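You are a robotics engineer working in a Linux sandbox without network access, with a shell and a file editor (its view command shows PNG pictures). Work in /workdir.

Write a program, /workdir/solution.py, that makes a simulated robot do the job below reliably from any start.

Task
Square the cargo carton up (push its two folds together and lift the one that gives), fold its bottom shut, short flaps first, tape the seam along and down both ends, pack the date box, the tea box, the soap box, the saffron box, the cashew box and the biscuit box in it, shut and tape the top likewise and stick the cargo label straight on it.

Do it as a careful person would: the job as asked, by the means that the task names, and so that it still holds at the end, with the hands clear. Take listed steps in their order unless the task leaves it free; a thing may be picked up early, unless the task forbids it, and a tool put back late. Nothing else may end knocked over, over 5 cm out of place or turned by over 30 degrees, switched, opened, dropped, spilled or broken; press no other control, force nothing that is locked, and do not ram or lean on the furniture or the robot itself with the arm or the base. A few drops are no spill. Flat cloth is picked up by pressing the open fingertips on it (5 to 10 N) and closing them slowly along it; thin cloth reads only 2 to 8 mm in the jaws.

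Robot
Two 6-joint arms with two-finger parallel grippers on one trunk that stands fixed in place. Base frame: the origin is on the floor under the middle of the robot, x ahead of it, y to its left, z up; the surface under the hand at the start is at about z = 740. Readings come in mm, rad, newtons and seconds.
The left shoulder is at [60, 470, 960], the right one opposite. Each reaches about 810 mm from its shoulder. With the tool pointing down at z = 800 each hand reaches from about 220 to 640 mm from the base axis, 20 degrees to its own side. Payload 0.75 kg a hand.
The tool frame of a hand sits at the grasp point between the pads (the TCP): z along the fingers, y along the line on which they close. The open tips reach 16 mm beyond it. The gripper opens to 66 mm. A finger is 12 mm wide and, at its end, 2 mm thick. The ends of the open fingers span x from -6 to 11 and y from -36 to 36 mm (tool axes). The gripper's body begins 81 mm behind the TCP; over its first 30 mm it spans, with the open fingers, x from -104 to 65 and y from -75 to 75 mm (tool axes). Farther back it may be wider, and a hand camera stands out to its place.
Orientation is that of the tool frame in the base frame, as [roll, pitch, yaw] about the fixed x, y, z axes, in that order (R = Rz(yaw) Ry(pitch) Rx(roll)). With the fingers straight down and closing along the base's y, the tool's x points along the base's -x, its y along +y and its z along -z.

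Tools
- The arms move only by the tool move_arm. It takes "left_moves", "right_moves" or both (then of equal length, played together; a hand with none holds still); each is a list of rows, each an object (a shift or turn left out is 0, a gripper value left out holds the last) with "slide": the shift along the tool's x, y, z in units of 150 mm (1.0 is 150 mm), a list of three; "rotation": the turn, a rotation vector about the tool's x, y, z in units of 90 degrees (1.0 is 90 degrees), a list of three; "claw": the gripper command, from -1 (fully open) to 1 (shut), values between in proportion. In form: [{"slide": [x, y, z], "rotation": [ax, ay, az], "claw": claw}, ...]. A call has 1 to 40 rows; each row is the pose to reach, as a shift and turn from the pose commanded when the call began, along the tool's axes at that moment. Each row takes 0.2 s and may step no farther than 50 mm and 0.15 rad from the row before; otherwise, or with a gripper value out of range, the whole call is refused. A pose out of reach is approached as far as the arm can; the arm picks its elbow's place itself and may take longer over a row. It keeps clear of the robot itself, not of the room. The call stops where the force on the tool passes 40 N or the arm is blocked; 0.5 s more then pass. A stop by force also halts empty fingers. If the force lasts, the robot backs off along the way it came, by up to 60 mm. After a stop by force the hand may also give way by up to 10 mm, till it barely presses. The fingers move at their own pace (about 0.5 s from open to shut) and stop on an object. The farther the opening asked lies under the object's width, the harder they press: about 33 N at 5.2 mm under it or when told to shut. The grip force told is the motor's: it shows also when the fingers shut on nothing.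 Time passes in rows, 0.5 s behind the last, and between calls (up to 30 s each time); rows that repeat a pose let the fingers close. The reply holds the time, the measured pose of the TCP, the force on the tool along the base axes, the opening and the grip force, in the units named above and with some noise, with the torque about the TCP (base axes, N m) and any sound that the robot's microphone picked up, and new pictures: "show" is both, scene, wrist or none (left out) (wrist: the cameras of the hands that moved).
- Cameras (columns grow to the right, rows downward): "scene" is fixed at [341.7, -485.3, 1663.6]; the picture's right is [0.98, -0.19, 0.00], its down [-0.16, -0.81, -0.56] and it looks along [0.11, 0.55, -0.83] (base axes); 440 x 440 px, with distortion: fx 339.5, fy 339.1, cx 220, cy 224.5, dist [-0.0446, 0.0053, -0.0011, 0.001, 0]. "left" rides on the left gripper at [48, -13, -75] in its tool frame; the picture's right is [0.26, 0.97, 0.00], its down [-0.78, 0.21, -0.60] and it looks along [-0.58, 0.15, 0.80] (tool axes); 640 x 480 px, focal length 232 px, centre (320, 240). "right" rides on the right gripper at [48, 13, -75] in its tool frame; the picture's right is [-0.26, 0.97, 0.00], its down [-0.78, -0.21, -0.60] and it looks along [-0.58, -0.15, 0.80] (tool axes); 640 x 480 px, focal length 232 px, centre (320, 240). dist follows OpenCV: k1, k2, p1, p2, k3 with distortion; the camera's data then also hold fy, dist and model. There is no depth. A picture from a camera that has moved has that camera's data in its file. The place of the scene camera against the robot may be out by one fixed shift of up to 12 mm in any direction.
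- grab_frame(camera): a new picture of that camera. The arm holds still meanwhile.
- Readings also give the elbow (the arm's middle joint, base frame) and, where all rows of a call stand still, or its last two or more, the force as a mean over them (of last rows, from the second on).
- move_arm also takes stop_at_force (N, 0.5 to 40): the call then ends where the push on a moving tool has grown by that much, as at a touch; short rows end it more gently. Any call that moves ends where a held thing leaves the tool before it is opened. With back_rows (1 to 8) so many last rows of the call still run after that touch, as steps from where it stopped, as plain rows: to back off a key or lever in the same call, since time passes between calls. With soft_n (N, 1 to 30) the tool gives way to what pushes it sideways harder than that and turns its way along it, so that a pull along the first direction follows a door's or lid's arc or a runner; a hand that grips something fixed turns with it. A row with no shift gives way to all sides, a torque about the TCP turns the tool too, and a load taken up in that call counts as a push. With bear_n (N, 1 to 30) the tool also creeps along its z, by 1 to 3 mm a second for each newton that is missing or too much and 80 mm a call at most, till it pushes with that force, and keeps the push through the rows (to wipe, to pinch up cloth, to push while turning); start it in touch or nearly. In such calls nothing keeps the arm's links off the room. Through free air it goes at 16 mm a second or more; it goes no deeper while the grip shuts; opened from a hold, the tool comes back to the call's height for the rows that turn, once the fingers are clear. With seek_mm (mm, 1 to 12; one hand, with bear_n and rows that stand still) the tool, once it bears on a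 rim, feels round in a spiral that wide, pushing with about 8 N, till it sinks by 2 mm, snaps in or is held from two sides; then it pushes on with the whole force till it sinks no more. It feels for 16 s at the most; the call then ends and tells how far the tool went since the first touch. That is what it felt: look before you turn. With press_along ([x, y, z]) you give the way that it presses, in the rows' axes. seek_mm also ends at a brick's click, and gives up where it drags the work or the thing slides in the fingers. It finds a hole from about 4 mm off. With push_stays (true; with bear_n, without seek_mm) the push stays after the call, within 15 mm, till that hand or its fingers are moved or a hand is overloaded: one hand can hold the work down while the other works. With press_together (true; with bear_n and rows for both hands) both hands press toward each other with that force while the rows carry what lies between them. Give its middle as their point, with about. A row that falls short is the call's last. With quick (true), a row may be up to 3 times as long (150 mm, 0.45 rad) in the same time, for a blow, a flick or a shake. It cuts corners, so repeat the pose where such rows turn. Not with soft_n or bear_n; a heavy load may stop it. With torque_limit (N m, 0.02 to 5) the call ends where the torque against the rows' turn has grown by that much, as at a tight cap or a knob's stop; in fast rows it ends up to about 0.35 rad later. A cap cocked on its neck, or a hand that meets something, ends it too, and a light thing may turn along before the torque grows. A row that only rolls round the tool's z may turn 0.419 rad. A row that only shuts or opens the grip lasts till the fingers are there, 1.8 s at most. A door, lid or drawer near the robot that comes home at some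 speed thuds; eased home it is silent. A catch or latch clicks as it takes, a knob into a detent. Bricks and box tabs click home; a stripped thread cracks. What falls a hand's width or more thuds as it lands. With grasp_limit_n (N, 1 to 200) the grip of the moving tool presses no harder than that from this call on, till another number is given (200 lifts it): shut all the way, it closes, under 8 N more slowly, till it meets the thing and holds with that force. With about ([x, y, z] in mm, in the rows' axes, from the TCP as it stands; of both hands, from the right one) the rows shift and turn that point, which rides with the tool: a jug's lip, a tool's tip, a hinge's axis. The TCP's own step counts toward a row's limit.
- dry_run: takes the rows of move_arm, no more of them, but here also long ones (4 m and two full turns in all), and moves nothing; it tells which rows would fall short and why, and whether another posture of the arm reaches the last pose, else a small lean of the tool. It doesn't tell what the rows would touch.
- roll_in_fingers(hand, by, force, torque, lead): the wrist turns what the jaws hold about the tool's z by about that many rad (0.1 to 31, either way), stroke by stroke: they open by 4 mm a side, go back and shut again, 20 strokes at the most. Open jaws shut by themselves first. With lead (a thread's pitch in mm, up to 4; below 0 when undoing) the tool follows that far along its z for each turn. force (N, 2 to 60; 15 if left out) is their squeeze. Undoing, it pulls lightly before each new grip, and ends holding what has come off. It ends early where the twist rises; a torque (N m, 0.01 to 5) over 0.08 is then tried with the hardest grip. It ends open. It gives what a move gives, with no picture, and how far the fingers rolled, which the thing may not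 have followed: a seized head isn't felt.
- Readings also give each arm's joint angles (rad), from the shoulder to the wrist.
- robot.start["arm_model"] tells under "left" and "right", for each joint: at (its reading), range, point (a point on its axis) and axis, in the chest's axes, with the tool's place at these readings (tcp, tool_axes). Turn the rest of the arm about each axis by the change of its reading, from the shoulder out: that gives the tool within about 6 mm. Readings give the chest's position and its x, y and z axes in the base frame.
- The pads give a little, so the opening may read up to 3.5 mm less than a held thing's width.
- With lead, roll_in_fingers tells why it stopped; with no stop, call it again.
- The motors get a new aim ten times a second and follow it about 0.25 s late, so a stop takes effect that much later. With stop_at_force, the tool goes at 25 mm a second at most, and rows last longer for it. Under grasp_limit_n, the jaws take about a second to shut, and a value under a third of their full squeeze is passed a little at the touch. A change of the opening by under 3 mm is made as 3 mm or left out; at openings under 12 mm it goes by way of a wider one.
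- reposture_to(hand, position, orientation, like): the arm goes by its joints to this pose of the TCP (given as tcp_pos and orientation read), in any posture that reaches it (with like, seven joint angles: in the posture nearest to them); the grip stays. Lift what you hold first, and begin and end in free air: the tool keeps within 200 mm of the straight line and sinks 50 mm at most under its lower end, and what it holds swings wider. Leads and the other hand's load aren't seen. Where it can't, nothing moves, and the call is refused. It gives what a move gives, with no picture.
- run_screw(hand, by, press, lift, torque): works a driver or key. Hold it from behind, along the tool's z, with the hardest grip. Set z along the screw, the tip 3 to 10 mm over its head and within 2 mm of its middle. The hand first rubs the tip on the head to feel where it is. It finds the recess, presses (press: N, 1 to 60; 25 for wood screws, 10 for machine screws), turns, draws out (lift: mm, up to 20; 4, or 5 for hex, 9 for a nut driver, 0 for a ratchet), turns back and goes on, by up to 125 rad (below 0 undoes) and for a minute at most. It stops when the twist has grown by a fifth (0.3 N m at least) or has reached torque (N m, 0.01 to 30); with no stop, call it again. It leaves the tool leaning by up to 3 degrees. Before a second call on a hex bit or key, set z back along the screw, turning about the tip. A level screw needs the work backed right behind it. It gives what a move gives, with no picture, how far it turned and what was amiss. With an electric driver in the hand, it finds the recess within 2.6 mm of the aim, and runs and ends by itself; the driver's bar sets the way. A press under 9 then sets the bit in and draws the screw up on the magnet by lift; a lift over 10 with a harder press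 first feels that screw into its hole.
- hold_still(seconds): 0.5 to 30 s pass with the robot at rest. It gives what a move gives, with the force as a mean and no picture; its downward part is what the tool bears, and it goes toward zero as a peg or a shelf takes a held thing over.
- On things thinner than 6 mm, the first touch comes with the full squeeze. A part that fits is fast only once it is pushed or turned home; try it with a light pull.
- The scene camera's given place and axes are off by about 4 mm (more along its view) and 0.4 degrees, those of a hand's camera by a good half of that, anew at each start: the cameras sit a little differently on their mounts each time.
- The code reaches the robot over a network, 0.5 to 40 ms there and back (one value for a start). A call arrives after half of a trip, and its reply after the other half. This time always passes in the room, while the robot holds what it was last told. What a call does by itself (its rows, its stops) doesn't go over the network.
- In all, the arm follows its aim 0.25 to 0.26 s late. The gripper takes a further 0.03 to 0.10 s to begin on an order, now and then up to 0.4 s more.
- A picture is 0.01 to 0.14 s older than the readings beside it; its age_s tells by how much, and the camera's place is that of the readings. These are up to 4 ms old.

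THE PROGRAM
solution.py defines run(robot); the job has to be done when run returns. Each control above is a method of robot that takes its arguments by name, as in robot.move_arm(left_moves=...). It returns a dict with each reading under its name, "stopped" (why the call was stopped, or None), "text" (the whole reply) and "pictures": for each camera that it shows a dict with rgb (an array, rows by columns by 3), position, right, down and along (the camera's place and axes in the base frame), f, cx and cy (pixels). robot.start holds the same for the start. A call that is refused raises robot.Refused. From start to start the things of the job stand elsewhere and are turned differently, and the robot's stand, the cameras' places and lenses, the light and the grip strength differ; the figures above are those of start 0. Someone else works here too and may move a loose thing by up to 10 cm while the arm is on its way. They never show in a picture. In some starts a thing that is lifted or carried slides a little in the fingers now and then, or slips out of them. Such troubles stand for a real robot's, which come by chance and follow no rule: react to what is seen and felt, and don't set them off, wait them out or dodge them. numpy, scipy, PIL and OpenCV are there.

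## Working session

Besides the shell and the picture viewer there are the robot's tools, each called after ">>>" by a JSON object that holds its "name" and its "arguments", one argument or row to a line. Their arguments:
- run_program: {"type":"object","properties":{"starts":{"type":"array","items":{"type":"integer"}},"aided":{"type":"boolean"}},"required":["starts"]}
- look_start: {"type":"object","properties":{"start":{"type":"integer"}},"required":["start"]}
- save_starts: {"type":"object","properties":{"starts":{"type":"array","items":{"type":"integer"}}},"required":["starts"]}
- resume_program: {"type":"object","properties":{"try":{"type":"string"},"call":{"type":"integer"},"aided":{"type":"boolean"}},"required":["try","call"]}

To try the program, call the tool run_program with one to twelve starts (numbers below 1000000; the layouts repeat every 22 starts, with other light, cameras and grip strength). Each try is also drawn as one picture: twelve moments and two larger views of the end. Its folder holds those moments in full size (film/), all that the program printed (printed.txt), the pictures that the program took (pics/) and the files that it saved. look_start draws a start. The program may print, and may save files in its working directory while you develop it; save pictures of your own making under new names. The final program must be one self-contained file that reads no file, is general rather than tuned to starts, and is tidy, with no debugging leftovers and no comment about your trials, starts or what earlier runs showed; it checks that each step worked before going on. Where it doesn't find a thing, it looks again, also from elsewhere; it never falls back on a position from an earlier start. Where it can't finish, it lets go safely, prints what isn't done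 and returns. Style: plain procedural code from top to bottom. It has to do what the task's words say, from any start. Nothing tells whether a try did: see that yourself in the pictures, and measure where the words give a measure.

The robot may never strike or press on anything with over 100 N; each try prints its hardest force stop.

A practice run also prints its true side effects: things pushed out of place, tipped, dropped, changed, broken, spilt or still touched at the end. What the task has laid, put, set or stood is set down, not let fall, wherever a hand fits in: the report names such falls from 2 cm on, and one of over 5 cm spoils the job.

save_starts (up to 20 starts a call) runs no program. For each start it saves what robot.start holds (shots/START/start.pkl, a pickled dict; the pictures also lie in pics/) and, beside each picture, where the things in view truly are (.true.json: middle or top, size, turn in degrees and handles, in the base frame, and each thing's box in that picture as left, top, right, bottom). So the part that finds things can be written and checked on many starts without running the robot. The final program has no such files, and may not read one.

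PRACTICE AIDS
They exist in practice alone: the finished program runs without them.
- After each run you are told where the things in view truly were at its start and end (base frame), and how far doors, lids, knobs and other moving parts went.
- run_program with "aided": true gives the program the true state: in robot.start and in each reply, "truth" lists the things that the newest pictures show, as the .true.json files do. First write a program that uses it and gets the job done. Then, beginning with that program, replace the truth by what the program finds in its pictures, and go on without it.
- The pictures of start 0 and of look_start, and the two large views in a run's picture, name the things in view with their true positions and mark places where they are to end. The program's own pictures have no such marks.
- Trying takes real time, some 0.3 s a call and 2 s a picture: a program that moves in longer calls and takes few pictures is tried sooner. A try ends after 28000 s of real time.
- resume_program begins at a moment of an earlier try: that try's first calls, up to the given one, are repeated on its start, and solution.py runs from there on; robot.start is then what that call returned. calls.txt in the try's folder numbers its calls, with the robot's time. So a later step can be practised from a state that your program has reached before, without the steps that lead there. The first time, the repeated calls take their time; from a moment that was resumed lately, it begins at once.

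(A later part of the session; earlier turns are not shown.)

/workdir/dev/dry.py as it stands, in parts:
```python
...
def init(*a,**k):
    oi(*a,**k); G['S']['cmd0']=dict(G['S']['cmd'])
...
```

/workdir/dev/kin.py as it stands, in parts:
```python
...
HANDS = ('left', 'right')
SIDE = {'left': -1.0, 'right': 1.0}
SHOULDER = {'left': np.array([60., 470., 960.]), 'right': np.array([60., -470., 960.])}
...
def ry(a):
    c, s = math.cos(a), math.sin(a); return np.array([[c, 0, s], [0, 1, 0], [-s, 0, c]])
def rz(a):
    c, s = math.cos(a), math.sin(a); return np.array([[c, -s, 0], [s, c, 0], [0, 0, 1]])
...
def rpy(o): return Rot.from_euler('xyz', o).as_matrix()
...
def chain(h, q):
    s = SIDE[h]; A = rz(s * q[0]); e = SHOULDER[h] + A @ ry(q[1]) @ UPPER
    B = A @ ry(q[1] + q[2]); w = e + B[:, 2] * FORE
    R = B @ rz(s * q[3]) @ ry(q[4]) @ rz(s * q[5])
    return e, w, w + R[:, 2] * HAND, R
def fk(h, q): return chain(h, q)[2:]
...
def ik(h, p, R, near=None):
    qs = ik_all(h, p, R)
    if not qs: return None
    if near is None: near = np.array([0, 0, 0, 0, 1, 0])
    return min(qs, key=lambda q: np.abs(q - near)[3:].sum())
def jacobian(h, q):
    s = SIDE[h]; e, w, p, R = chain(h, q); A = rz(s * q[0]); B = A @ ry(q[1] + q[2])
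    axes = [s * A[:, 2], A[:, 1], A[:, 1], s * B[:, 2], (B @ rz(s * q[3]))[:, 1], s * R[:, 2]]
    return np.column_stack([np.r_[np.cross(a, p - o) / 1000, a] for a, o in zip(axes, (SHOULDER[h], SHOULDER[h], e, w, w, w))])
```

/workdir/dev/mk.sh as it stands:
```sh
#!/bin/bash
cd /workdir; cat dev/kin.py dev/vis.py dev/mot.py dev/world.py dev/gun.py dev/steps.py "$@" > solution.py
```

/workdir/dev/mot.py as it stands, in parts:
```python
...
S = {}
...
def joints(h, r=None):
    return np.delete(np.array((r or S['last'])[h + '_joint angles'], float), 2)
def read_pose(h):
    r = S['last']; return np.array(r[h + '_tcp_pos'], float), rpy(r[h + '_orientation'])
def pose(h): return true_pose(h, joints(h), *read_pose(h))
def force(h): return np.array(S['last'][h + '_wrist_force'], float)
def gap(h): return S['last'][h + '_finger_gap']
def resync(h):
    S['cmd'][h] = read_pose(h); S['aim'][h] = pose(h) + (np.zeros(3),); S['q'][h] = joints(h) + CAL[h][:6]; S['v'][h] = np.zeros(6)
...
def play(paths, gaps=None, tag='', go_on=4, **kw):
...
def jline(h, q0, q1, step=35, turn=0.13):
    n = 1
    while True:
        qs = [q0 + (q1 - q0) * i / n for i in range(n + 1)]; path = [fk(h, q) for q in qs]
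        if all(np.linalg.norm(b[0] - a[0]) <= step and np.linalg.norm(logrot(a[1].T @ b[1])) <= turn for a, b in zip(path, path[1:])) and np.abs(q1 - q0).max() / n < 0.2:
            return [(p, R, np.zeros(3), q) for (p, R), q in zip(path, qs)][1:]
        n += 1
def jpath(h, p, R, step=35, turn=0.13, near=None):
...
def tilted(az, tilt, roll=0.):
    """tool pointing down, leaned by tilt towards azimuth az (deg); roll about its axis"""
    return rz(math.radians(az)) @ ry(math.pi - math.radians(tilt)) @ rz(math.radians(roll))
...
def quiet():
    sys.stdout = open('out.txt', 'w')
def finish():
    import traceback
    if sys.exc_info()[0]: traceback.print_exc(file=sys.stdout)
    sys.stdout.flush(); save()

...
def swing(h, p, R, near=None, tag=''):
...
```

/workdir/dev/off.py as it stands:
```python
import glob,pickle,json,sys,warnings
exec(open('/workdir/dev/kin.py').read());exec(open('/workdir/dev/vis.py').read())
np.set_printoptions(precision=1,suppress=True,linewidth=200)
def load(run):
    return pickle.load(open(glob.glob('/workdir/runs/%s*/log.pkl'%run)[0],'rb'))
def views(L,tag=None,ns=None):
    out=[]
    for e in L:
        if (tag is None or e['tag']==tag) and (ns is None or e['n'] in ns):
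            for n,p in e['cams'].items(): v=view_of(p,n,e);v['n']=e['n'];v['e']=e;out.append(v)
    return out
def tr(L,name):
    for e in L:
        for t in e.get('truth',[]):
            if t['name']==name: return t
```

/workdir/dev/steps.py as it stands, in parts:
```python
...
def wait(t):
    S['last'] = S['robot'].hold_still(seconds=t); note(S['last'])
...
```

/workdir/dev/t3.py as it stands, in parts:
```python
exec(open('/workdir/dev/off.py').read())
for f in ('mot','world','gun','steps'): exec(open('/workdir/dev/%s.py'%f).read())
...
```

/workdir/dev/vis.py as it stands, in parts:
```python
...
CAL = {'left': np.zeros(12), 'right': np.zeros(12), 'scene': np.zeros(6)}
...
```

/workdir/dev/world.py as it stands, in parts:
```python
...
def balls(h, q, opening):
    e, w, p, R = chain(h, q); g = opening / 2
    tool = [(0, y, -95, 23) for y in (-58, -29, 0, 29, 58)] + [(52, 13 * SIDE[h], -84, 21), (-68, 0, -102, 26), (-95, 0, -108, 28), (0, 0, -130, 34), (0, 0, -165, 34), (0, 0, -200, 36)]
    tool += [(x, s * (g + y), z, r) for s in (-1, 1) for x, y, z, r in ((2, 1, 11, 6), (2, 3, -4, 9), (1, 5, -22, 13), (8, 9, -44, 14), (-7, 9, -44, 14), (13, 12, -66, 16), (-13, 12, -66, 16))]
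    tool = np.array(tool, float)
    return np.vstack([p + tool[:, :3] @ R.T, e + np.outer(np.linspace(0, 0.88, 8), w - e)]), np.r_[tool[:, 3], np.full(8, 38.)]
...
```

```bash
cd /workdir
cd dev; cat > e35.py <<'E'
def run(robot):
    init(robot); quiet(); rng=np.random.default_rng(3)
    for h in HANDS: CAL[h]=np.zeros(12); resync(h)
    try:
        for h in HANDS:
            p,R=read_pose(h); swing(h,p+[0,0,40],tilted(0,0),tag='anchor'); print(h,read_pose(h)[0]-p)
        park={'left':([330,470,1080],tilted(0,0)),'right':([330,-470,1080],tilted(0,0))}
        play({h:jpath(h,np.array(park[h][0],float),park[h][1]) for h in HANDS})
        for n in range(22):
            Q={}
            for h in HANDS:
                while True:
                    q=np.radians([rng.uniform(-10,22),rng.uniform(-35,55),rng.uniform(25,130),rng.uniform(-100,100),rng.uniform(20,110),rng.uniform(-120,120)])
                    P,r=balls(h,q,66)
                    if (P[:,2]-r).min()>960 and P[:,0].max()<720 and np.abs(P[:,1]).min()>130 and P[:,0].min()>-40 and P[:25,0].min()>150: break
                Q[h]=q
            mid={h:(S['q'][h]+Q[h])/2-[0,0.15,0,0,0,0] for h in HANDS}
            play({h:jline(h,S['q'][h],mid[h])+jline(h,mid[h],Q[h]) for h in HANDS},tag='go')
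            s=rng.choice([-1,1],6)*np.radians(2.0)
            for k,d in enumerate((s,-s,s,0*s)):
                play({h:[fk(h,q)+(np.zeros(3),q) for q in np.linspace(S['q'][h],Q[h]+d,(6 if n%2 else 3))[1:]] for h in HANDS},tag='w%d'%k)
            if n%4==0: wait(1.0)
    finally: finish()
E
./mk.sh dev/e35.py; python3 dry.py 18 2>&1 | tail
```

```text
  dry swing left [ 20.  -8. 102.   0.  86.  20.]
left [-0.  0. 40.]
  dry swing right [ 64.  40.  34.  -0. 106.  64.]
right [ 0.  0. 40.]
```

>>> {"name": "run_program", "arguments": {
  "starts": [0,18,3,7]
}}

```text
start 0: the program ran to its end; ended at 234 s after 119 calls; force stops 0; side effects: none; picture: runs/064_start0/film.png
truly, at the start (base frame, mm): cargo carton middle [427.0, 107.0, 742.0], turned -73.0 degrees; date box middle [347.0, 339.0, 758.0], turned -76.0 degrees; cargo carton inside top [385.0, 94.0, 828.0], turned -73.0 degrees; tea box middle [352.0, 494.0, 760.0], turned -90.0 degrees; soap box middle [657.0, 161.0, 755.0], turned 98.0 degrees; saffron box middle [480.0, 331.0, 751.0], turned -47.0 degrees; cashew box middle [605.0, 279.0, 759.0], turned 175.0 degrees; biscuit box middle [533.0, 547.0, 757.0], turned 87.0 degrees; cargo label middle [360.0, -310.0, 815.0], turned -65.0 degrees; cargo carton front bottom flap middle [338.0, 80.0, 742.0], turned to 0.0 degrees (shut 90.0, open 0.0); cargo carton left bottom flap middle [331.0, 115.0, 749.0], turned to 0.0 degrees (shut 90.0, open 0.0); cargo carton back bottom flap middle [387.0, -83.0, 752.0], turned to 0.0 degrees (shut 90.0, open 0.0); cargo carton left wall middle [417.0, 141.0, 749.0], turned to 2.0 degrees (shut 90.0, open 0.0); cargo carton back wall middle [477.0, -55.0, 752.0], turned to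 178.0 degrees (shut 90.0, open 0.0); cargo carton left top flap middle [503.0, 167.0, 749.0], turned to 0.0 degrees (shut 90.0, open 0.0); cargo carton front top flap middle [517.0, 135.0, 742.0], turned to 0.0 degrees (shut 90.0, open 0.0)
truly, at the end (base frame, mm): cargo carton middle [427.0, 107.0, 742.0], turned -73.0 degrees; date box middle [347.0, 339.0, 758.0], turned -76.0 degrees; cargo carton inside top [385.0, 94.0, 828.0], turned -73.0 degrees; tea box middle [352.0, 494.0, 760.0], turned -90.0 degrees; soap box middle [657.0, 161.0, 755.0], turned 98.0 degrees; saffron box middle [480.0, 331.0, 751.0], turned -47.0 degrees; cashew box middle [605.0, 279.0, 759.0], turned 175.0 degrees; biscuit box middle [533.0, 547.0, 757.0], turned 87.0 degrees; cargo label middle [360.0, -310.0, 815.0], turned -65.0 degrees; leaflet middle [833.0, 21.0, 873.0], turned -84.0 degrees; cargo carton left top flap middle [503.0, 167.0, 749.0], turned to 0.0 degrees (shut 90.0, open 0.0); cargo carton front top flap middle [517.0, 135.0, 742.0], turned to 0.0 degrees (shut 90.0, open 0.0)
truly, parts that move: cargo carton front bottom flap turns from 90 (shut) to 0 (open) degrees: 0 at the start, 0 to 0 on the way, 0 at the end; cargo carton left bottom flap turns from 90 (shut) to 0 (open) degrees: 0 at the start, 0 to 0 on the way, 0 at the end; cargo carton back bottom flap turns from 90 (shut) to 0 (open) degrees: 0 at the start, 0 to 0 on the way, 0 at the end; cargo carton left wall turns from 90 (shut) to 0 (open) degrees: 2 at the start, 2 to 2 on the way, 2 at the end; cargo carton back wall turns from 90 (shut) to 0 (open) degrees: 178 at the start, 178 to 178 on the way, 178 at the end; cargo carton left top flap turns from 90 (shut) to 0 (open) degrees: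 0 at the start, 0 to 0 on the way, 0 at the end; cargo carton front top flap turns from 90 (shut) to 0 (open) degrees: 0 at the start, 0 to 0 on the way, 0 at the end; cargo carton back top flap turns from 90 (shut) to 0 (open) degrees: 0 at the start, 0 to 0 on the way, 0 at the end

start 18: the program ran to its end; ended at 234 s after 119 calls; force stops 0; side effects: none; picture: runs/064_start18/film.png
truly, at the start (base frame, mm): cargo carton middle [383.0, 102.0, 742.0], turned -86.0 degrees; date box middle [331.0, 334.0, 758.0], turned 96.0 degrees; cargo carton inside top [339.0, 99.0, 828.0], turned -86.0 degrees; tea box middle [611.0, 442.0, 760.0], turned 66.0 degrees; soap box middle [308.0, 450.0, 755.0], turned -153.0 degrees; saffron box middle [509.0, 342.0, 751.0], turned -74.0 degrees; cashew box middle [619.0, 307.0, 759.0], turned 99.0 degrees; biscuit box middle [452.0, 475.0, 757.0], turned -20.0 degrees; cargo label middle [292.0, -286.0, 815.0], turned -101.0 degrees; cargo carton back bottom flap middle [300.0, -74.0, 752.0], turned to 0.0 degrees (shut 90.0, open 0.0); cargo carton back wall middle [394.0, -68.0, 752.0], turned to 178.0 degrees (shut 90.0, open 0.0); cargo carton front bottom flap middle [289.0, 96.0, 742.0], turned to 0.0 degrees (shut 90.0, open 0.0); cargo carton left bottom flap middle [291.0, 131.0, 749.0], turned to 0.0 degrees (shut 90.0, open 0.0); cargo carton left wall middle [381.0, 137.0, 749.0], turned to 2.0 degrees (shut 90.0, open 0.0); cargo carton back top flap middle [488.0, -62.0, 752.0], turned to 0.0 degrees (shut 90.0, open 0.0); cargo carton front top flap middle [477.0, 108.0, 742.0], turned to 0.0 degrees (shut 90.0, open 0.0)
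truly, at the end (base frame, mm): cargo carton middle [383.0, 102.0, 742.0], turned -86.0 degrees; date box middle [331.0, 334.0, 758.0], turned 96.0 degrees; cargo carton inside top [339.0, 99.0, 828.0], turned -86.0 degrees; tea box middle [611.0, 442.0, 760.0], turned 66.0 degrees; soap box middle [308.0, 450.0, 755.0], turned -153.0 degrees; saffron box middle [509.0, 342.0, 751.0], turned -74.0 degrees; cashew box middle [619.0, 307.0, 759.0], turned 99.0 degrees; biscuit box middle [452.0, 475.0, 757.0], turned -20.0 degrees; cargo label middle [292.0, -286.0, 815.0], turned -101.0 degrees; leaflet middle [780.0, -71.0, 873.0], turned -89.0 degrees; cargo carton left top flap middle [471.0, 143.0, 749.0], turned to 0.0 degrees (shut 90.0, open 0.0)
truly, parts that move: cargo carton back bottom flap turns from 90 (shut) to 0 (open) degrees: 0 at the start, 0 to 0 on the way, 0 at the end; cargo carton back wall turns from 90 (shut) to 0 (open) degrees: 178 at the start, 178 to 178 on the way, 178 at the end; cargo carton front bottom flap turns from 90 (shut) to 0 (open) degrees: 0 at the start, 0 to 0 on the way, 0 at the end; cargo carton left bottom flap turns from 90 (shut) to 0 (open) degrees: 0 at the start, 0 to 0 on the way, 0 at the end; cargo carton left wall turns from 90 (shut) to 0 (open) degrees: 2 at the start, 2 to 2 on the way, 2 at the end; cargo carton back top flap turns from 90 (shut) to 0 (open) degrees: 0 at the start, 0 to 0 on the way, 0 at the end; cargo carton front top flap turns from 90 (shut) to 0 (open) degrees: 0 at the start, 0 to 0 on the way, 0 at the end; cargo carton left top flap turns from 90 (shut) to 0 (open) degrees: 0 at the start, 0 to 0 on the way, 0 at the end

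start 3: the program ran to its end; ended at 235 s after 119 calls; force stops 0; side effects: none; picture: runs/064_start3/film.png
truly, at the start (base frame, mm): cargo carton middle [370.0, 135.0, 742.0], turned -90.0 degrees; date box middle [521.0, 504.0, 758.0], turned 2.0 degrees; cargo carton inside top [325.0, 135.0, 828.0], turned -90.0 degrees; tea box middle [239.0, 525.0, 760.0], turned 174.0 degrees; soap box middle [248.0, 326.0, 755.0], turned -170.0 degrees; saffron box middle [358.0, 539.0, 751.0], turned 24.0 degrees; cashew box middle [583.0, 352.0, 759.0], turned -19.0 degrees; biscuit box middle [385.0, 344.0, 757.0], turned 34.0 degrees; cargo label middle [270.0, -265.0, 815.0], turned -90.0 degrees; cargo carton back bottom flap middle [276.0, -35.0, 752.0], turned to 0.0 degrees (shut 90.0, open 0.0); cargo carton back wall middle [370.0, -35.0, 752.0], turned to 178.0 degrees (shut 90.0, open 0.0); cargo carton right bottom flap middle [280.0, -70.0, 745.0], turned to -0.0 degrees (shut 90.0, open 0.0); cargo carton right wall middle [370.0, -70.0, 745.0], turned to 2.0 degrees (shut 90.0, open 0.0); cargo carton front bottom flap middle [276.0, 135.0, 742.0], turned to 0.0 degrees (shut 90.0, open 0.0); cargo carton left bottom flap middle [280.0, 170.0, 749.0], turned to 0.0 degrees (shut 90.0, open 0.0); cargo carton back top flap middle [464.0, -35.0, 752.0], turned to 0.0 degrees (shut 90.0, open 0.0)
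truly, at the end (base frame, mm): cargo carton middle [370.0, 135.0, 742.0], turned -90.0 degrees; date box middle [521.0, 504.0, 758.0], turned 2.0 degrees; cargo carton inside top [325.0, 135.0, 828.0], turned -90.0 degrees; tea box middle [239.0, 525.0, 760.0], turned 174.0 degrees; soap box middle [248.0, 326.0, 755.0], turned -170.0 degrees; saffron box middle [358.0, 539.0, 751.0], turned 24.0 degrees; cashew box middle [583.0, 352.0, 759.0], turned -19.0 degrees; biscuit box middle [385.0, 344.0, 757.0], turned 34.0 degrees; cargo label middle [270.0, -265.0, 815.0], turned -90.0 degrees; leaflet middle [729.0, 50.0, 873.0], turned -90.0 degrees
truly, parts that move: cargo carton back bottom flap turns from 90 (shut) to 0 (open) degrees: 0 at the start, 0 to 0 on the way, 0 at the end; cargo carton back wall turns from 90 (shut) to 0 (open) degrees: 178 at the start, 178 to 178 on the way, 178 at the end; cargo carton right bottom flap turns from 90 (shut) to 0 (open) degrees: -0 at the start, -0 to -0 on the way, -0 at the end; cargo carton right wall turns from 90 (shut) to 0 (open) degrees: 2 at the start, 2 to 2 on the way, 2 at the end; cargo carton front bottom flap turns from 90 (shut) to 0 (open) degrees: 0 at the start, 0 to 0 on the way, 0 at the end; cargo carton left bottom flap turns from 90 (shut) to 0 (open) degrees: 0 at the start, 0 to 0 on the way, 0 at the end; cargo carton back top flap turns from 90 (shut) to 0 (open) degrees: 0 at the start, 0 to 0 on the way, 0 at the end; cargo carton left wall turns from 90 (shut) to 0 (open) degrees: 2 at the start, 2 to 2 on the way, 2 at the end

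start 7: the program ran to its end; ended at 235 s after 119 calls; force stops 0; side effects: none; picture: runs/064_start7/film.png
truly, at the start (base frame, mm): cargo carton middle [370.0, 135.0, 742.0], turned -90.0 degrees; date box middle [290.0, 411.0, 758.0], turned -66.0 degrees; cargo carton inside top [325.0, 135.0, 828.0], turned -90.0 degrees; tea box middle [267.0, 519.0, 760.0], turned -13.0 degrees; soap box middle [424.0, 399.0, 755.0], turned 39.0 degrees; saffron box middle [404.0, 505.0, 751.0], turned 114.0 degrees; cashew box middle [531.0, 314.0, 759.0], turned 1.0 degrees; biscuit box middle [526.0, 511.0, 757.0], turned 32.0 degrees; cargo label middle [270.0, -265.0, 815.0], turned -90.0 degrees; cargo carton back bottom flap middle [276.0, -35.0, 752.0], turned to 0.0 degrees (shut 90.0, open 0.0); cargo carton back wall middle [370.0, -35.0, 752.0], turned to 178.0 degrees (shut 90.0, open 0.0); cargo carton front bottom flap middle [276.0, 135.0, 742.0], turned to 0.0 degrees (shut 90.0, open 0.0); cargo carton left bottom flap middle [280.0, 170.0, 749.0], turned to 0.0 degrees (shut 90.0, open 0.0); cargo carton left wall middle [370.0, 170.0, 749.0], turned to 2.0 degrees (shut 90.0, open 0.0); cargo carton back top flap middle [464.0, -35.0, 752.0], turned to 0.0 degrees (shut 90.0, open 0.0); cargo carton front top flap middle [464.0, 135.0, 742.0], turned to 0.0 degrees (shut 90.0, open 0.0)
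truly, at the end (base frame, mm): cargo carton middle [370.0, 135.0, 742.0], turned -90.0 degrees; date box middle [290.0, 411.0, 758.0], turned -66.0 degrees; cargo carton inside top [325.0, 135.0, 828.0], turned -90.0 degrees; tea box middle [267.0, 519.0, 760.0], turned -13.0 degrees; soap box middle [424.0, 399.0, 755.0], turned 39.0 degrees; saffron box middle [404.0, 505.0, 751.0], turned 114.0 degrees; cashew box middle [531.0, 314.0, 759.0], turned 1.0 degrees; biscuit box middle [526.0, 511.0, 757.0], turned 32.0 degrees; cargo label middle [270.0, -265.0, 815.0], turned -90.0 degrees; leaflet middle [729.0, 50.0, 873.0], turned -90.0 degrees
truly, parts that move: cargo carton back bottom flap turns from 90 (shut) to 0 (open) degrees: 0 at the start, 0 to 0 on the way, 0 at the end; cargo carton back wall turns from 90 (shut) to 0 (open) degrees: 178 at the start, 178 to 178 on the way, 178 at the end; cargo carton front bottom flap turns from 90 (shut) to 0 (open) degrees: 0 at the start, 0 to 0 on the way, 0 at the end; cargo carton left bottom flap turns from 90 (shut) to 0 (open) degrees: 0 at the start, 0 to 0 on the way, 0 at the end; cargo carton left wall turns from 90 (shut) to 0 (open) degrees: 2 at the start, 2 to 2 on the way, 2 at the end; cargo carton back top flap turns from 90 (shut) to 0 (open) degrees: 0 at the start, 0 to 0 on the way, 0 at the end; cargo carton front top flap turns from 90 (shut) to 0 (open) degrees: 0 at the start, 0 to 0 on the way, 0 at the end; cargo carton left top flap turns from 90 (shut) to 0 (open) degrees: 0 at the start, 0 to 0 on the way, 0 at the end
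```

```bash
cd /workdir/dev; cat ../runs/064_start0/out.txt | head; cat > fr.py <<'E'
exec(open('/workdir/dev/off.py').read())
np.set_printoptions(precision=2,suppress=True,linewidth=200)
def grav(h,q,m=(0.9,0.7,0.9)):
    e,w,p,R=chain(h,q); s=SIDE[h]; A=rz(s*q[0]); B=A@ry(q[1]+q[2])
    axes=[s*A[:,2],A[:,1],A[:,1],s*B[:,2],(B@rz(s*q[3]))[:,1],s*R[:,2]]; O=[SHOULDER[h],SHOULDER[h],e,w,w,w]
    cols=[]
    for P,n in ((e,2),(w,3),(w+R[:,2]*100,6),(w+R[:,0]*100,6)):
        cols.append([np.cross(axes[i],(P-O[i])/1000)[2]*-9.81*(i<n) for i in range(6)])
    return np.array(cols).T
ALL=[]
for run in ('064_start0','064_start18','064_start3','064_start7'):
  L=load(run)
  for h in HANDS:
    D=[];prev=None
    for e in L:
        q=np.delete(e[h+'_joint angles'],2); c=e['cmd'][h]
        qr=ik(h,e[h+'_tcp_pos'],rpy(e[h+'_orientation']),q); qc=ik(h,c[0],c[1],q)
        if e['tag'] in('w0','w1','w2','w3','go'):
            D.append(dict(tag=e['tag'],q=qr,err=qc-qr,s=np.sign(qc-prev),F=np.r_[e[h+'_wrist_force'],e[h+'_moment']],g=grav(h,qr),h=h))
        prev=qc
    ALL.append(D)
    W=[d for d in D if d['tag'] in('w1','w2','w3')]
    E=np.degrees([d['err'] for d in W]); Sg=np.array([d['s'] for d in W]); G=np.array([d['g'] for d in W]); o=''
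    for i in range(6):
        X=np.column_stack([Sg[:,i],np.ones(len(W))]+([G[:,i]@[0.9,0.7,0.9,0],Sg[:,i]*np.abs(G[:,i]@[0.9,0.7,0.9,0])] if 0<i<5 else []))
        b=np.linalg.lstsq(X,E[:,i],rcond=None)[0]; o+='\n  q%d %s rms %.2f'%(i,np.round(b,3),(X@b-E[:,i]).std())
    print(run,h,o.replace('\n',' '))
pickle.dump(ALL,open('/tmp/fr.pkl','wb'))
D=ALL[1]
for d in D[:20]: print(d['tag'],np.degrees(d['q']).round(),d['s'],np.degrees(d['err']),d['F'])
E
python3 fr.py
```

```text
left [-1.6  0.3 33.2]
right [-0.6 -1.7 29.9]
064_start0 left    q0 [ 0.31 -0.03] rms 0.14   q1 [ 0.22 -0.22 -0.07  0.05] rms 0.19   q2 [-0.66 -1.3   0.1   0.23] rms 0.38   q3 [ 0.02 -0.07 -0.55  0.38] rms 0.35   q4 [ 0.14  0.04 -0.22  0.06] rms 0.21   q5 [0.25 0.04] rms 0.39
064_start0 right    q0 [0.24 0.02] rms 0.19   q1 [ 0.12 -0.01 -0.13  0.07] rms 0.18   q2 [-0.21  0.56 -0.22  0.14] rms 0.27   q3 [ 0.06  0.03 -0.54  0.29] rms 0.27   q4 [ 0.18 -0.06 -0.46  0.02] rms 0.25   q5 [ 0.28 -0.03] rms 0.26
064_start18 left    q0 [ 0.27 -0.01] rms 0.14   q1 [ 0.31 -0.15 -0.08  0.04] rms 0.20   q2 [ 0.53 -1.41  0.11  0.01] rms 0.33   q3 [ 0.21 -0.04 -0.44 -0.03] rms 0.34   q4 [ 0.15  0.   -0.18  0.12] rms 0.23   q5 [0.24 0.06] rms 0.39
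064_start18 right    q0 [ 0.32 -0.  ] rms 0.17   q1 [ 0.13 -0.11 -0.12  0.07] rms 0.18   q2 [-0.04  0.51 -0.21  0.12] rms 0.31   q3 [ 0.21  0.02 -0.58  0.1 ] rms 0.27   q4 [ 0.23 -0.06 -0.39 -0.2 ] rms 0.22   q5 [0.33 0.02] rms 0.29
064_start3 left    q0 [ 0.32 -0.06] rms 0.27   q1 [ 0.07  0.13 -0.14  0.08] rms 0.32   q2 [-0.52 -0.38 -0.07  0.19] rms 0.58   q3 [ 0.28  0.04 -0.45 -0.17] rms 0.41   q4 [ 0.24  0.09 -0.52 -0.27] rms 0.28   q5 [0.23 0.01] rms 0.46
064_start3 right    q0 [ 0.27 -0.02] rms 0.29   q1 [ 0.07 -0.1  -0.1   0.07] rms 0.25   q2 [ 0.52  0.95 -0.34 -0.01] rms 0.45   q3 [-0.06  0.02 -0.39  0.53] rms 0.42   q4 [ 0.13 -0.09 -0.4  -0.02] rms 0.29   q5 [ 0.25 -0.  ] rms 0.44
064_start7 left    q0 [0.24 0.01] rms 0.18   q1 [ 0.18  0.   -0.1   0.06] rms 0.25   q2 [ 0.33 -1.86  0.21  0.03] rms 0.41   q3 [ 0.25 -0.05 -0.5  -0.09] rms 0.39   q4 [ 0.21 -0.06 -0.05 -0.14] rms 0.24   q5 [0.34 0.05] rms 0.42
064_start7 right    q0 [ 0.29 -0.01] rms 0.24   q1 [ 0.16  0.09 -0.15  0.07] rms 0.15   q2 [-0.2   0.09 -0.12  0.14] rms 0.31   q3 [ 0.38 -0.01 -0.61 -0.23] rms 0.45   q4 [ 0.2  -0.04 -0.36  0.01] rms 0.23   q5 [0.24 0.  ] rms 0.44
go [  5. -21. 103. -76.  55.   3.] [ 1. -1. -1. -1. -1.  1.] [ 0.19 -0.1  -0.85 -0.99 -0.19  0.55] [-1.7  -0.1  -0.7   0.04  0.01 -0.02]
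w0 [  4. -22. 104. -75.  53.   6.] [-1. -1.  1.  1. -1.  1.] [-0.18 -0.96 -0.15 -0.14 -0.11  0.46] [ 2.6   0.6   2.8  -0.05  0.03 -0.01]
w1 [  7. -19. 101. -79.  57.   3.] [ 1.  1. -1. -1.  1. -1.] [ 0.24 -0.1  -1.3  -0.36  0.17 -0.62] [-3.2  -1.2  -2.1   0.06 -0.07  0.07]
w2 [  4. -22. 104. -75.  53.   6.] [-1. -1.  1.  1. -1.  1.] [-0.22 -0.93 -0.26 -0.04 -0.15  0.11] [ 2.7   0.6   1.7  -0.05  0.08 -0.09]
w3 [  5. -20. 103. -77.  55.   5.] [ 1.  1. -1. -1.  1. -1.] [ 0.18 -0.29 -0.96 -0.35 -0.15 -0.51] [-2.2  -1.1  -1.5   0.04 -0.02  0.03]
go [21. -8. 59. 78. 73. -7.] [ 1.  1. -1.  1.  1. -1.] [ 0.41 -0.22 -0.94  0.54 -0.35 -0.05] [-2.8   0.   -3.5   0.02 -0.01 -0.06]
w0 [19. -6. 57. 76. 71. -5.] [-1.  1. -1. -1. -1.  1.] [-0.31 -0.1  -1.04  0.18 -0.26  0.42] [-3.1  -1.6  -3.   -0.03  0.    0.06]
w1 [23. -9. 60. 80. 75. -8.] [ 1. -1.  1.  1.  1. -1.] [ 0.54 -1.07  0.1   0.43 -0.37 -0.39] [ 2.8   0.4   2.6  -0.01  0.05 -0.07]
w2 [19. -6. 57. 76. 71. -5.] [-1.  1. -1. -1. -1.  1.] [-0.2   0.01 -1.25  0.01 -0.19  0.28] [-2.8  -0.5  -3.6  -0.04 -0.04  0.05]
w3 [21. -7. 58. 78. 73. -7.] [ 1. -1.  1.  1.  1. -1.] [ 0.22 -0.84 -0.29  0.62  0.15 -0.36] [ 0.8   1.3   3.4  -0.02  0.02 -0.06]
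go [ 17.   1.  76. -70.  83. -50.] [-1.  1.  1. -1.  1. -1.] [-0.25 -0.35 -0.28 -0.57  0.11 -0.17] [ 0.9  -0.1   1.2   0.06 -0.03  0.03]
w0 [ 19.   3.  74. -72.  85. -48.] [ 1.  1. -1. -1.  1.  1.] [ 0.34 -0.37 -0.74 -0.92  0.01  0.47] [-2.1  -1.1  -1.5   0.05  0.03  0.05]
w1 [ 15.  -0.  77. -69.  81. -51.] [-1. -1.  1.  1. -1. -1.] [-0.22 -1.45 -0.01 -0.06 -0.29 -0.46] [ 3.1   1.2   1.7  -0.01  0.01 -0.06]
w2 [ 19.   3.  74. -72.  85. -48.] [ 1.  1. -1. -1.  1.  1.] [ 0.36 -0.29 -0.88 -0.97  0.33  0.38] [-3.2  -1.9  -1.7   0.05  0.07  0.07]
w3 [ 17.   2.  75. -71.  83. -50.] [-1. -1.  1.  1. -1. -1.] [-0.23 -1.67  0.24 -0.15 -0.43 -0.28] [ 2.2   2.7   2.3  -0.02 -0.04 -0.09]
go [ -0.  10. 114.  92.  84. -68.] [-1.  1.  1.  1.  1. -1.] [-0.17 -0.22 -0.14  0.83  0.17 -0.38] [ 0.   -0.1   1.7   0.02  0.04  0.06]
w0 [  1.  12. 116.  94.  85. -70.] [ 1.  1.  1.  1.  1. -1.] [ 0.27 -0.2  -0.18  0.57  0.36 -0.25] [ 0.3  -0.6   1.1  -0.09  0.03  0.01]
w1 [ -2.   9. 113.  91.  82. -67.] [-1. -1. -1. -1. -1.  1.] [-0.14 -1.59 -0.66  0.35 -0.28  0.23] [-0.1   0.7  -1.2   0.02 -0.07  0.04]
w2 [  1.  12. 116.  94.  85. -70.] [ 1.  1.  1.  1.  1. -1.] [ 0.23 -0.25 -0.14  0.55  0.39 -0.36] [ 0.2  -0.3   1.   -0.06  0.06 -0.04]
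w3 [ -0.  11. 115.  93.  84. -69.] [-1. -1. -1. -1. -1.  1.] [-0.23 -1.48 -0.71  0.45 -0.1   0.21] [ 0.4   0.3  -1.9   0.06 -0.04  0.03]
```

```bash
cd /workdir/dev; cat > fr2.py <<'E'
exec(open('/workdir/dev/off.py').read())
np.set_printoptions(precision=2,suppress=True,linewidth=220)
ALL=pickle.load(open('/tmp/fr.pkl','rb'))
D=ALL[4]
for k in range(0,len(D),5):
    g=D[k:k+5]; a=(g[2]['err']+g[3]['err'])/2; f=(g[2]['err']-g[3]['err'])/2*g[2]['s']
    print(np.degrees(g[4]['q']).round().astype(int),'mean',np.degrees(a),'fric',np.degrees(f),'grav',g[4]['g']@[.9,.7,.9,0], 'rep',np.degrees(g[1]['err']-g[3]['err']))
E
python3 fr2.py
```

```text
[ -8 -14 110  17  28 -16] mean [-0.13 -0.94 -0.1   0.38 -0.46 -0.54] fric [0.35 0.52 0.47 0.17 0.05 0.26] grav [ 0.    5.09  5.4  -0.12  0.69  0.  ] rep [-0.03  0.29 -0.11  0.12 -0.28 -0.14]
[  21   -8   93   39   46 -119] mean [-0.3  -0.79 -0.34  0.58 -0.24 -0.33] fric [0.2  0.46 0.58 0.48 0.14 0.44] grav [ 0.    5.76  5.34 -0.4   0.53  0.  ] rep [ 0.1   0.16 -0.14  0.3  -0.11  0.1 ]
[  3 -26  94  86  39  32] mean [-0.41 -0.44 -0.7   0.32  0.47  0.08] fric [ 0.43  0.27  0.5   0.25 -0.08  0.37] grav [ 0.    3.14  5.04 -0.51  0.25 -0.  ] rep [ 0.14  0.25 -0.16  0.2   0.01 -0.03]
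[  3  21  48 -63  87  60] mean [ 0.02 -1.02 -0.58 -0.5  -0.01  0.03] fric [ 0.28  0.89 -0.19  0.24  0.36  0.55] grav [0.   8.63 4.58 0.74 0.33 0.  ] rep [-0.03 -0.35  0.14  0.12 -0.36 -0.05]
[12  0 87 33 81  5] mean [ 0.08 -1.03 -0.42  0.32 -0.08  0.02] fric [0.36 0.59 0.61 0.37 0.24 0.28] grav [ 0.    6.31  4.89 -0.48  0.17 -0.  ] rep [ 0.01 -0.06 -0.2  -0.03  0.13  0.16]
[  6 -15 104 -22  54  99] mean [ 0.04 -0.56 -0.51 -0.37 -0.25  0.12] fric [0.49 0.67 0.23 0.33 0.18 0.07] grav [0.   4.69 5.24 0.26 0.5  0.  ] rep [ 0.09  0.03 -0.3   0.03  0.4  -0.03]
[ 5 -4 53 15 49 28] mean [-0.4  -1.05  0.51  0.66 -0.92 -0.6 ] fric [ 0.49  0.5   0.02  0.43 -0.16  0.43] grav [ 0.    5.32  4.41 -0.13  0.86  0.  ] rep [ 0.73  0.38 -1.07 -0.94  0.51  0.51]
[ 11  -5  47  87  42 -85] mean [ 0.2  -0.53 -0.52  0.01 -0.36 -0.05] fric [ 0.3   0.42  0.4  -0.02  0.14  0.48] grav [ 0.    4.42  3.6  -0.39  0.47 -0.  ] rep [-0.14  0.38 -0.73 -0.11  0.35  0.42]
[ 22 -22  84  76  25  21] mean [-0.5   0.06 -1.31  0.55  0.39  0.11] fric [ 0.06  0.5  -0.01  0.76  0.01 -0.55] grav [ 0.    3.48  4.89 -0.31  0.34  0.  ] rep [-0.49 -0.78  1.23  0.81 -0.02 -1.37]
[12 16 95 75 81 11] mean [-0.07 -0.94 -0.73  0.28  0.17  0.13] fric [0.26 0.5  0.67 0.19 0.09 0.25] grav [ 0.    7.84  4.44 -0.79 -0.28 -0.  ] rep [ 0.17 -0.26  0.11 -0.09  0.06  0.16]
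[ 18   1  54 -23  80 -81] mean [-0.37 -0.55 -0.53 -0.15 -0.36 -0.22] fric [0.37 0.19 0.45 0.37 0.06 0.25] grav [ 0.    6.02  4.44  0.28  0.62 -0.  ] rep [ 0.03 -0.79  0.4   0.16 -0.02  0.11]
[ 19 -23  92  78  38 -21] mean [-0.06 -0.5  -0.56  0.31  0.1  -0.16] fric [0.32 0.3  0.39 0.09 0.09 0.36] grav [ 0.    3.6   5.08 -0.5   0.33 -0.  ] rep [ 0.26  0.12 -0.19 -0.07 -0.16  0.47]
[18 11 95 55 77 56] mean [-0.16 -0.82 -0.92  0.29  0.5   0.07] fric [0.12 0.67 0.68 0.12 0.15 0.46] grav [ 0.    7.43  4.58 -0.68 -0.13 -0.  ] rep [-0.11  0.11 -0.47  0.01 -0.08  0.27]
[  3  -6  75 -14 104 -91] mean [ 0.06 -0.57 -0.88 -0.13  0.11 -0.09] fric [ 0.48  0.27  0.55 -0.02  0.11  0.52] grav [0.   5.22 4.49 0.2  0.11 0.  ] rep [-0.35 -0.18  0.24  0.19 -0.07 -0.26]
[ 16 -21  68  22  22  81] mean [ 0.73  0.07 -1.03 -1.49 -0.34  1.16] fric [ 0.63  0.01  0.79  0.09 -0.    0.31] grav [ 0.    2.88  4.21 -0.09  0.78 -0.  ] rep [-0.05 -0.75  0.58  0.29  0.21 -0.1 ]
[ 10  35  33  92 106 -21] mean [ 0.04 -0.58 -1.29  0.56 -0.29  0.14] fric [ 0.25  1.04  1.09  0.26  0.31 -0.43] grav [ 0.    9.53  4.13 -0.79  0.32 -0.  ] rep [-0.08 -1.68  2.72 -0.48  0.16 -0.79]
[ -7  38  28 -88 106  68] mean [-0.18 -1.88  0.62 -0.14 -0.41  0.41] fric [ 0.16  1.36 -1.21 -0.08  0.33 -0.73] grav [0.   9.81 4.1  0.78 0.34 0.  ] rep [ 0.2  -0.68  0.73  0.03  0.23  0.66]
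[ -8 -28  88  46  77  59] mean [ 0.14 -0.21 -0.84  0.09  0.01  0.34] fric [-0.13  0.26  0.46  0.53 -0.17  0.65] grav [ 0.    2.32  4.54 -0.54  0.56 -0.  ] rep [-0.46 -0.2   0.35  0.58 -0.13 -0.54]
[  2  -4 127  79  40 -83] mean [ 0.05 -0.4  -0.87  0.16  0.08  0.08] fric [0.39 0.45 0.39 0.51 0.19 0.63] grav [ 0.    5.39  4.43 -0.46 -0.2   0.  ] rep [-0.19 -0.   -0.17 -0.51  0.28  0.36]
[  4 -10 104  40  54   2] mean [ 0.01 -0.36 -1.03  0.21 -0.1   0.06] fric [0.55 0.32 0.4  0.59 0.09 0.66] grav [ 0.    5.32  5.17 -0.46  0.34  0.  ] rep [ 0.05  0.11  0.11  0.08 -0.19  0.11]
[ 10  -7 108 -93  37  70] mean [-0.24 -0.8  -0.93  0.08 -0.33 -0.57] fric [ 0.32  0.45  0.42 -0.17  0.23 -0.15] grav [ 0.    5.82  5.33  0.52 -0.13  0.  ] rep [ 0.39 -0.08 -0.09  0.4   0.29 -0.43]
[19 28 56 30 31 -1] mean [ 0.06 -1.33 -0.69  0.36 -0.31 -0.06] fric [ 0.28  0.62  0.04 -0.08 -0.16  0.07] grav [ 0.   10.26  5.48 -0.22  0.7   0.  ] rep [-0.14 -0.12  0.37  0.11 -0.21 -0.3 ]
```

```bash
cd /workdir/dev; cat > fr2.py <<'E'
exec(open('/workdir/dev/off.py').read())
np.set_printoptions(precision=2,suppress=True,linewidth=220)
ALL=pickle.load(open('/tmp/fr.pkl','rb'))
for D in ALL:
  o=[]
  for k in range(0,len(D),5):
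    g=D[k:k+5]; J=jacobian(g[0]['h'],g[1]['q']); d=J@(g[1]['err']-g[3]['err'])/2**.5; o.append(np.r_[d[:3]*1000,np.degrees(d[3:])])
  print(np.sqrt((np.array(o)**2).mean(0)))
for run in ('064_start0','064_start3'):
  L=load(run)
  for a,b in zip(L,L[1:]):
    if a['tag']=='w3' and b['tag']=='': print([np.array(b[h+k])-a[h+k] for h in HANDS for k in ('_tcp_pos',)],np.degrees(np.array(b['left_joint angles'])-a['left_joint angles']))
# pooled model
X={i:[] for i in range(6)}
rows=[d for D in ALL for d in D if d['tag']!='go' and d['tag']!='w0' and d['q'][2]>0.7]
def model(x,d):
    t=d['g']@np.r_[x[0],x[1],0.9,x[2]]
    return x[3:9]*t+d['s']*(x[9:15]+x[15:21]*np.abs(t))
Js=[jacobian(d['h'],d['q'])*np.r_[1000,1000,1000,250,250,250][:,None] for d in rows]
def res(x): return np.r_[np.concatenate([J@(np.radians(model(x,d))-d['err']) for d,J in zip(rows,Js)]),x[15:21]*2,x[3:9]*0.5]
r=least_squares(res,np.r_[.9,.7,0,np.zeros(18)]); x=r.x
np.set_printoptions(precision=3); print(x[:3],x[3:9],x[9:15],x[15:21]); e=res(x)[:-12].reshape(-1,6); print(e.std(0), np.array([J@d['err'] for d,J in zip(rows,Js)]).std(0))
E
python3 fr2.py
```

```text
[0.44 0.44 0.52 0.1  0.11 0.11]
[0.45 0.54 0.66 0.16 0.19 0.13]
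[0.68 0.5  0.81 0.13 0.15 0.13]
[0.56 0.4  0.58 0.12 0.13 0.12]
[1.28 1.08 1.06 0.14 0.15 0.14]
[0.81 1.27 1.04 0.14 0.18 0.12]
[0.71 0.62 0.66 0.11 0.14 0.13]
[1.   0.49 0.9  0.18 0.18 0.13]
[array([ 0.1, -0.4,  0.3]), array([0. , 0.3, 0.3])] [ 0.    0.    0.    0.    0.23  0.   -0.17]
[array([-0.2,  0. ,  0. ]), array([-0.7, -0.5, -0.4])] [-0.11 -0.11  0.    0.    0.11  0.    0.11]
[array([-0.4,  0.1,  0.6]), array([-2. ,  0.2,  2. ])] [ 0.11 -0.11  0.    0.    0.06  0.    0.  ]
[array([ 0.4, -0.3,  0.7]), array([-2.8,  0.2,  1. ])] [ 0.   -0.06  0.   -0.06  0.   -0.17  0.  ]
[array([-0.4,  0. ,  1.2]), array([0.1, 0. , 0.3])] [ 0.   -0.17  0.    0.23  0.   -0.11  0.  ]
[array([ 0.1,  0. , -0.5]), array([ 0.4, -0.3, -0.3])] [ 0.    0.    0.    0.    0.   -0.11  0.  ]
[array([ 0.3, -0.1, -0.1]), array([0. , 0. , 0.5])] [ 0.11  0.06  0.   -0.11  0.    0.   -0.17]
[array([0. , 0.1, 0.3]), array([-0.6, -0.3,  0. ])] [ 0.   -0.11  0.    0.11  0.   -0.11  0.17]
[array([-1.7, -0.7,  0.6]), array([-0.3,  0. ,  0.5])] [ 0.    0.    0.   -0.11  0.4   0.4   0.  ]
[array([ 1. , -0.2,  1.6]), array([-0.5, -0.1,  0.3])] [ 0.    0.    0.   -0.34  0.    0.    0.11]
[array([-1. , -0.2,  2.4]), array([0.3, 0. , 0.5])] [ 0.11 -0.29  0.    0.11 -0.06 -0.23  0.  ]
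[array([-0.1,  0.8, -2.2]), array([ 0.1, -0.1, -0.4])] [ 0.    0.11  0.    0.    0.8   0.34 -0.52]
[ 0.923  0.836 -0.063] [ 0.    -0.117 -0.127 -0.569 -0.317 -0.421] [0.277 0.122 0.126 0.105 0.145 0.28 ] [ 0.     0.062  0.068  0.142  0.02  -0.16 ]
[0.856 0.88  1.01  0.601 0.665 0.625] [4.395 2.363 6.183 2.207 3.46  1.683]
```

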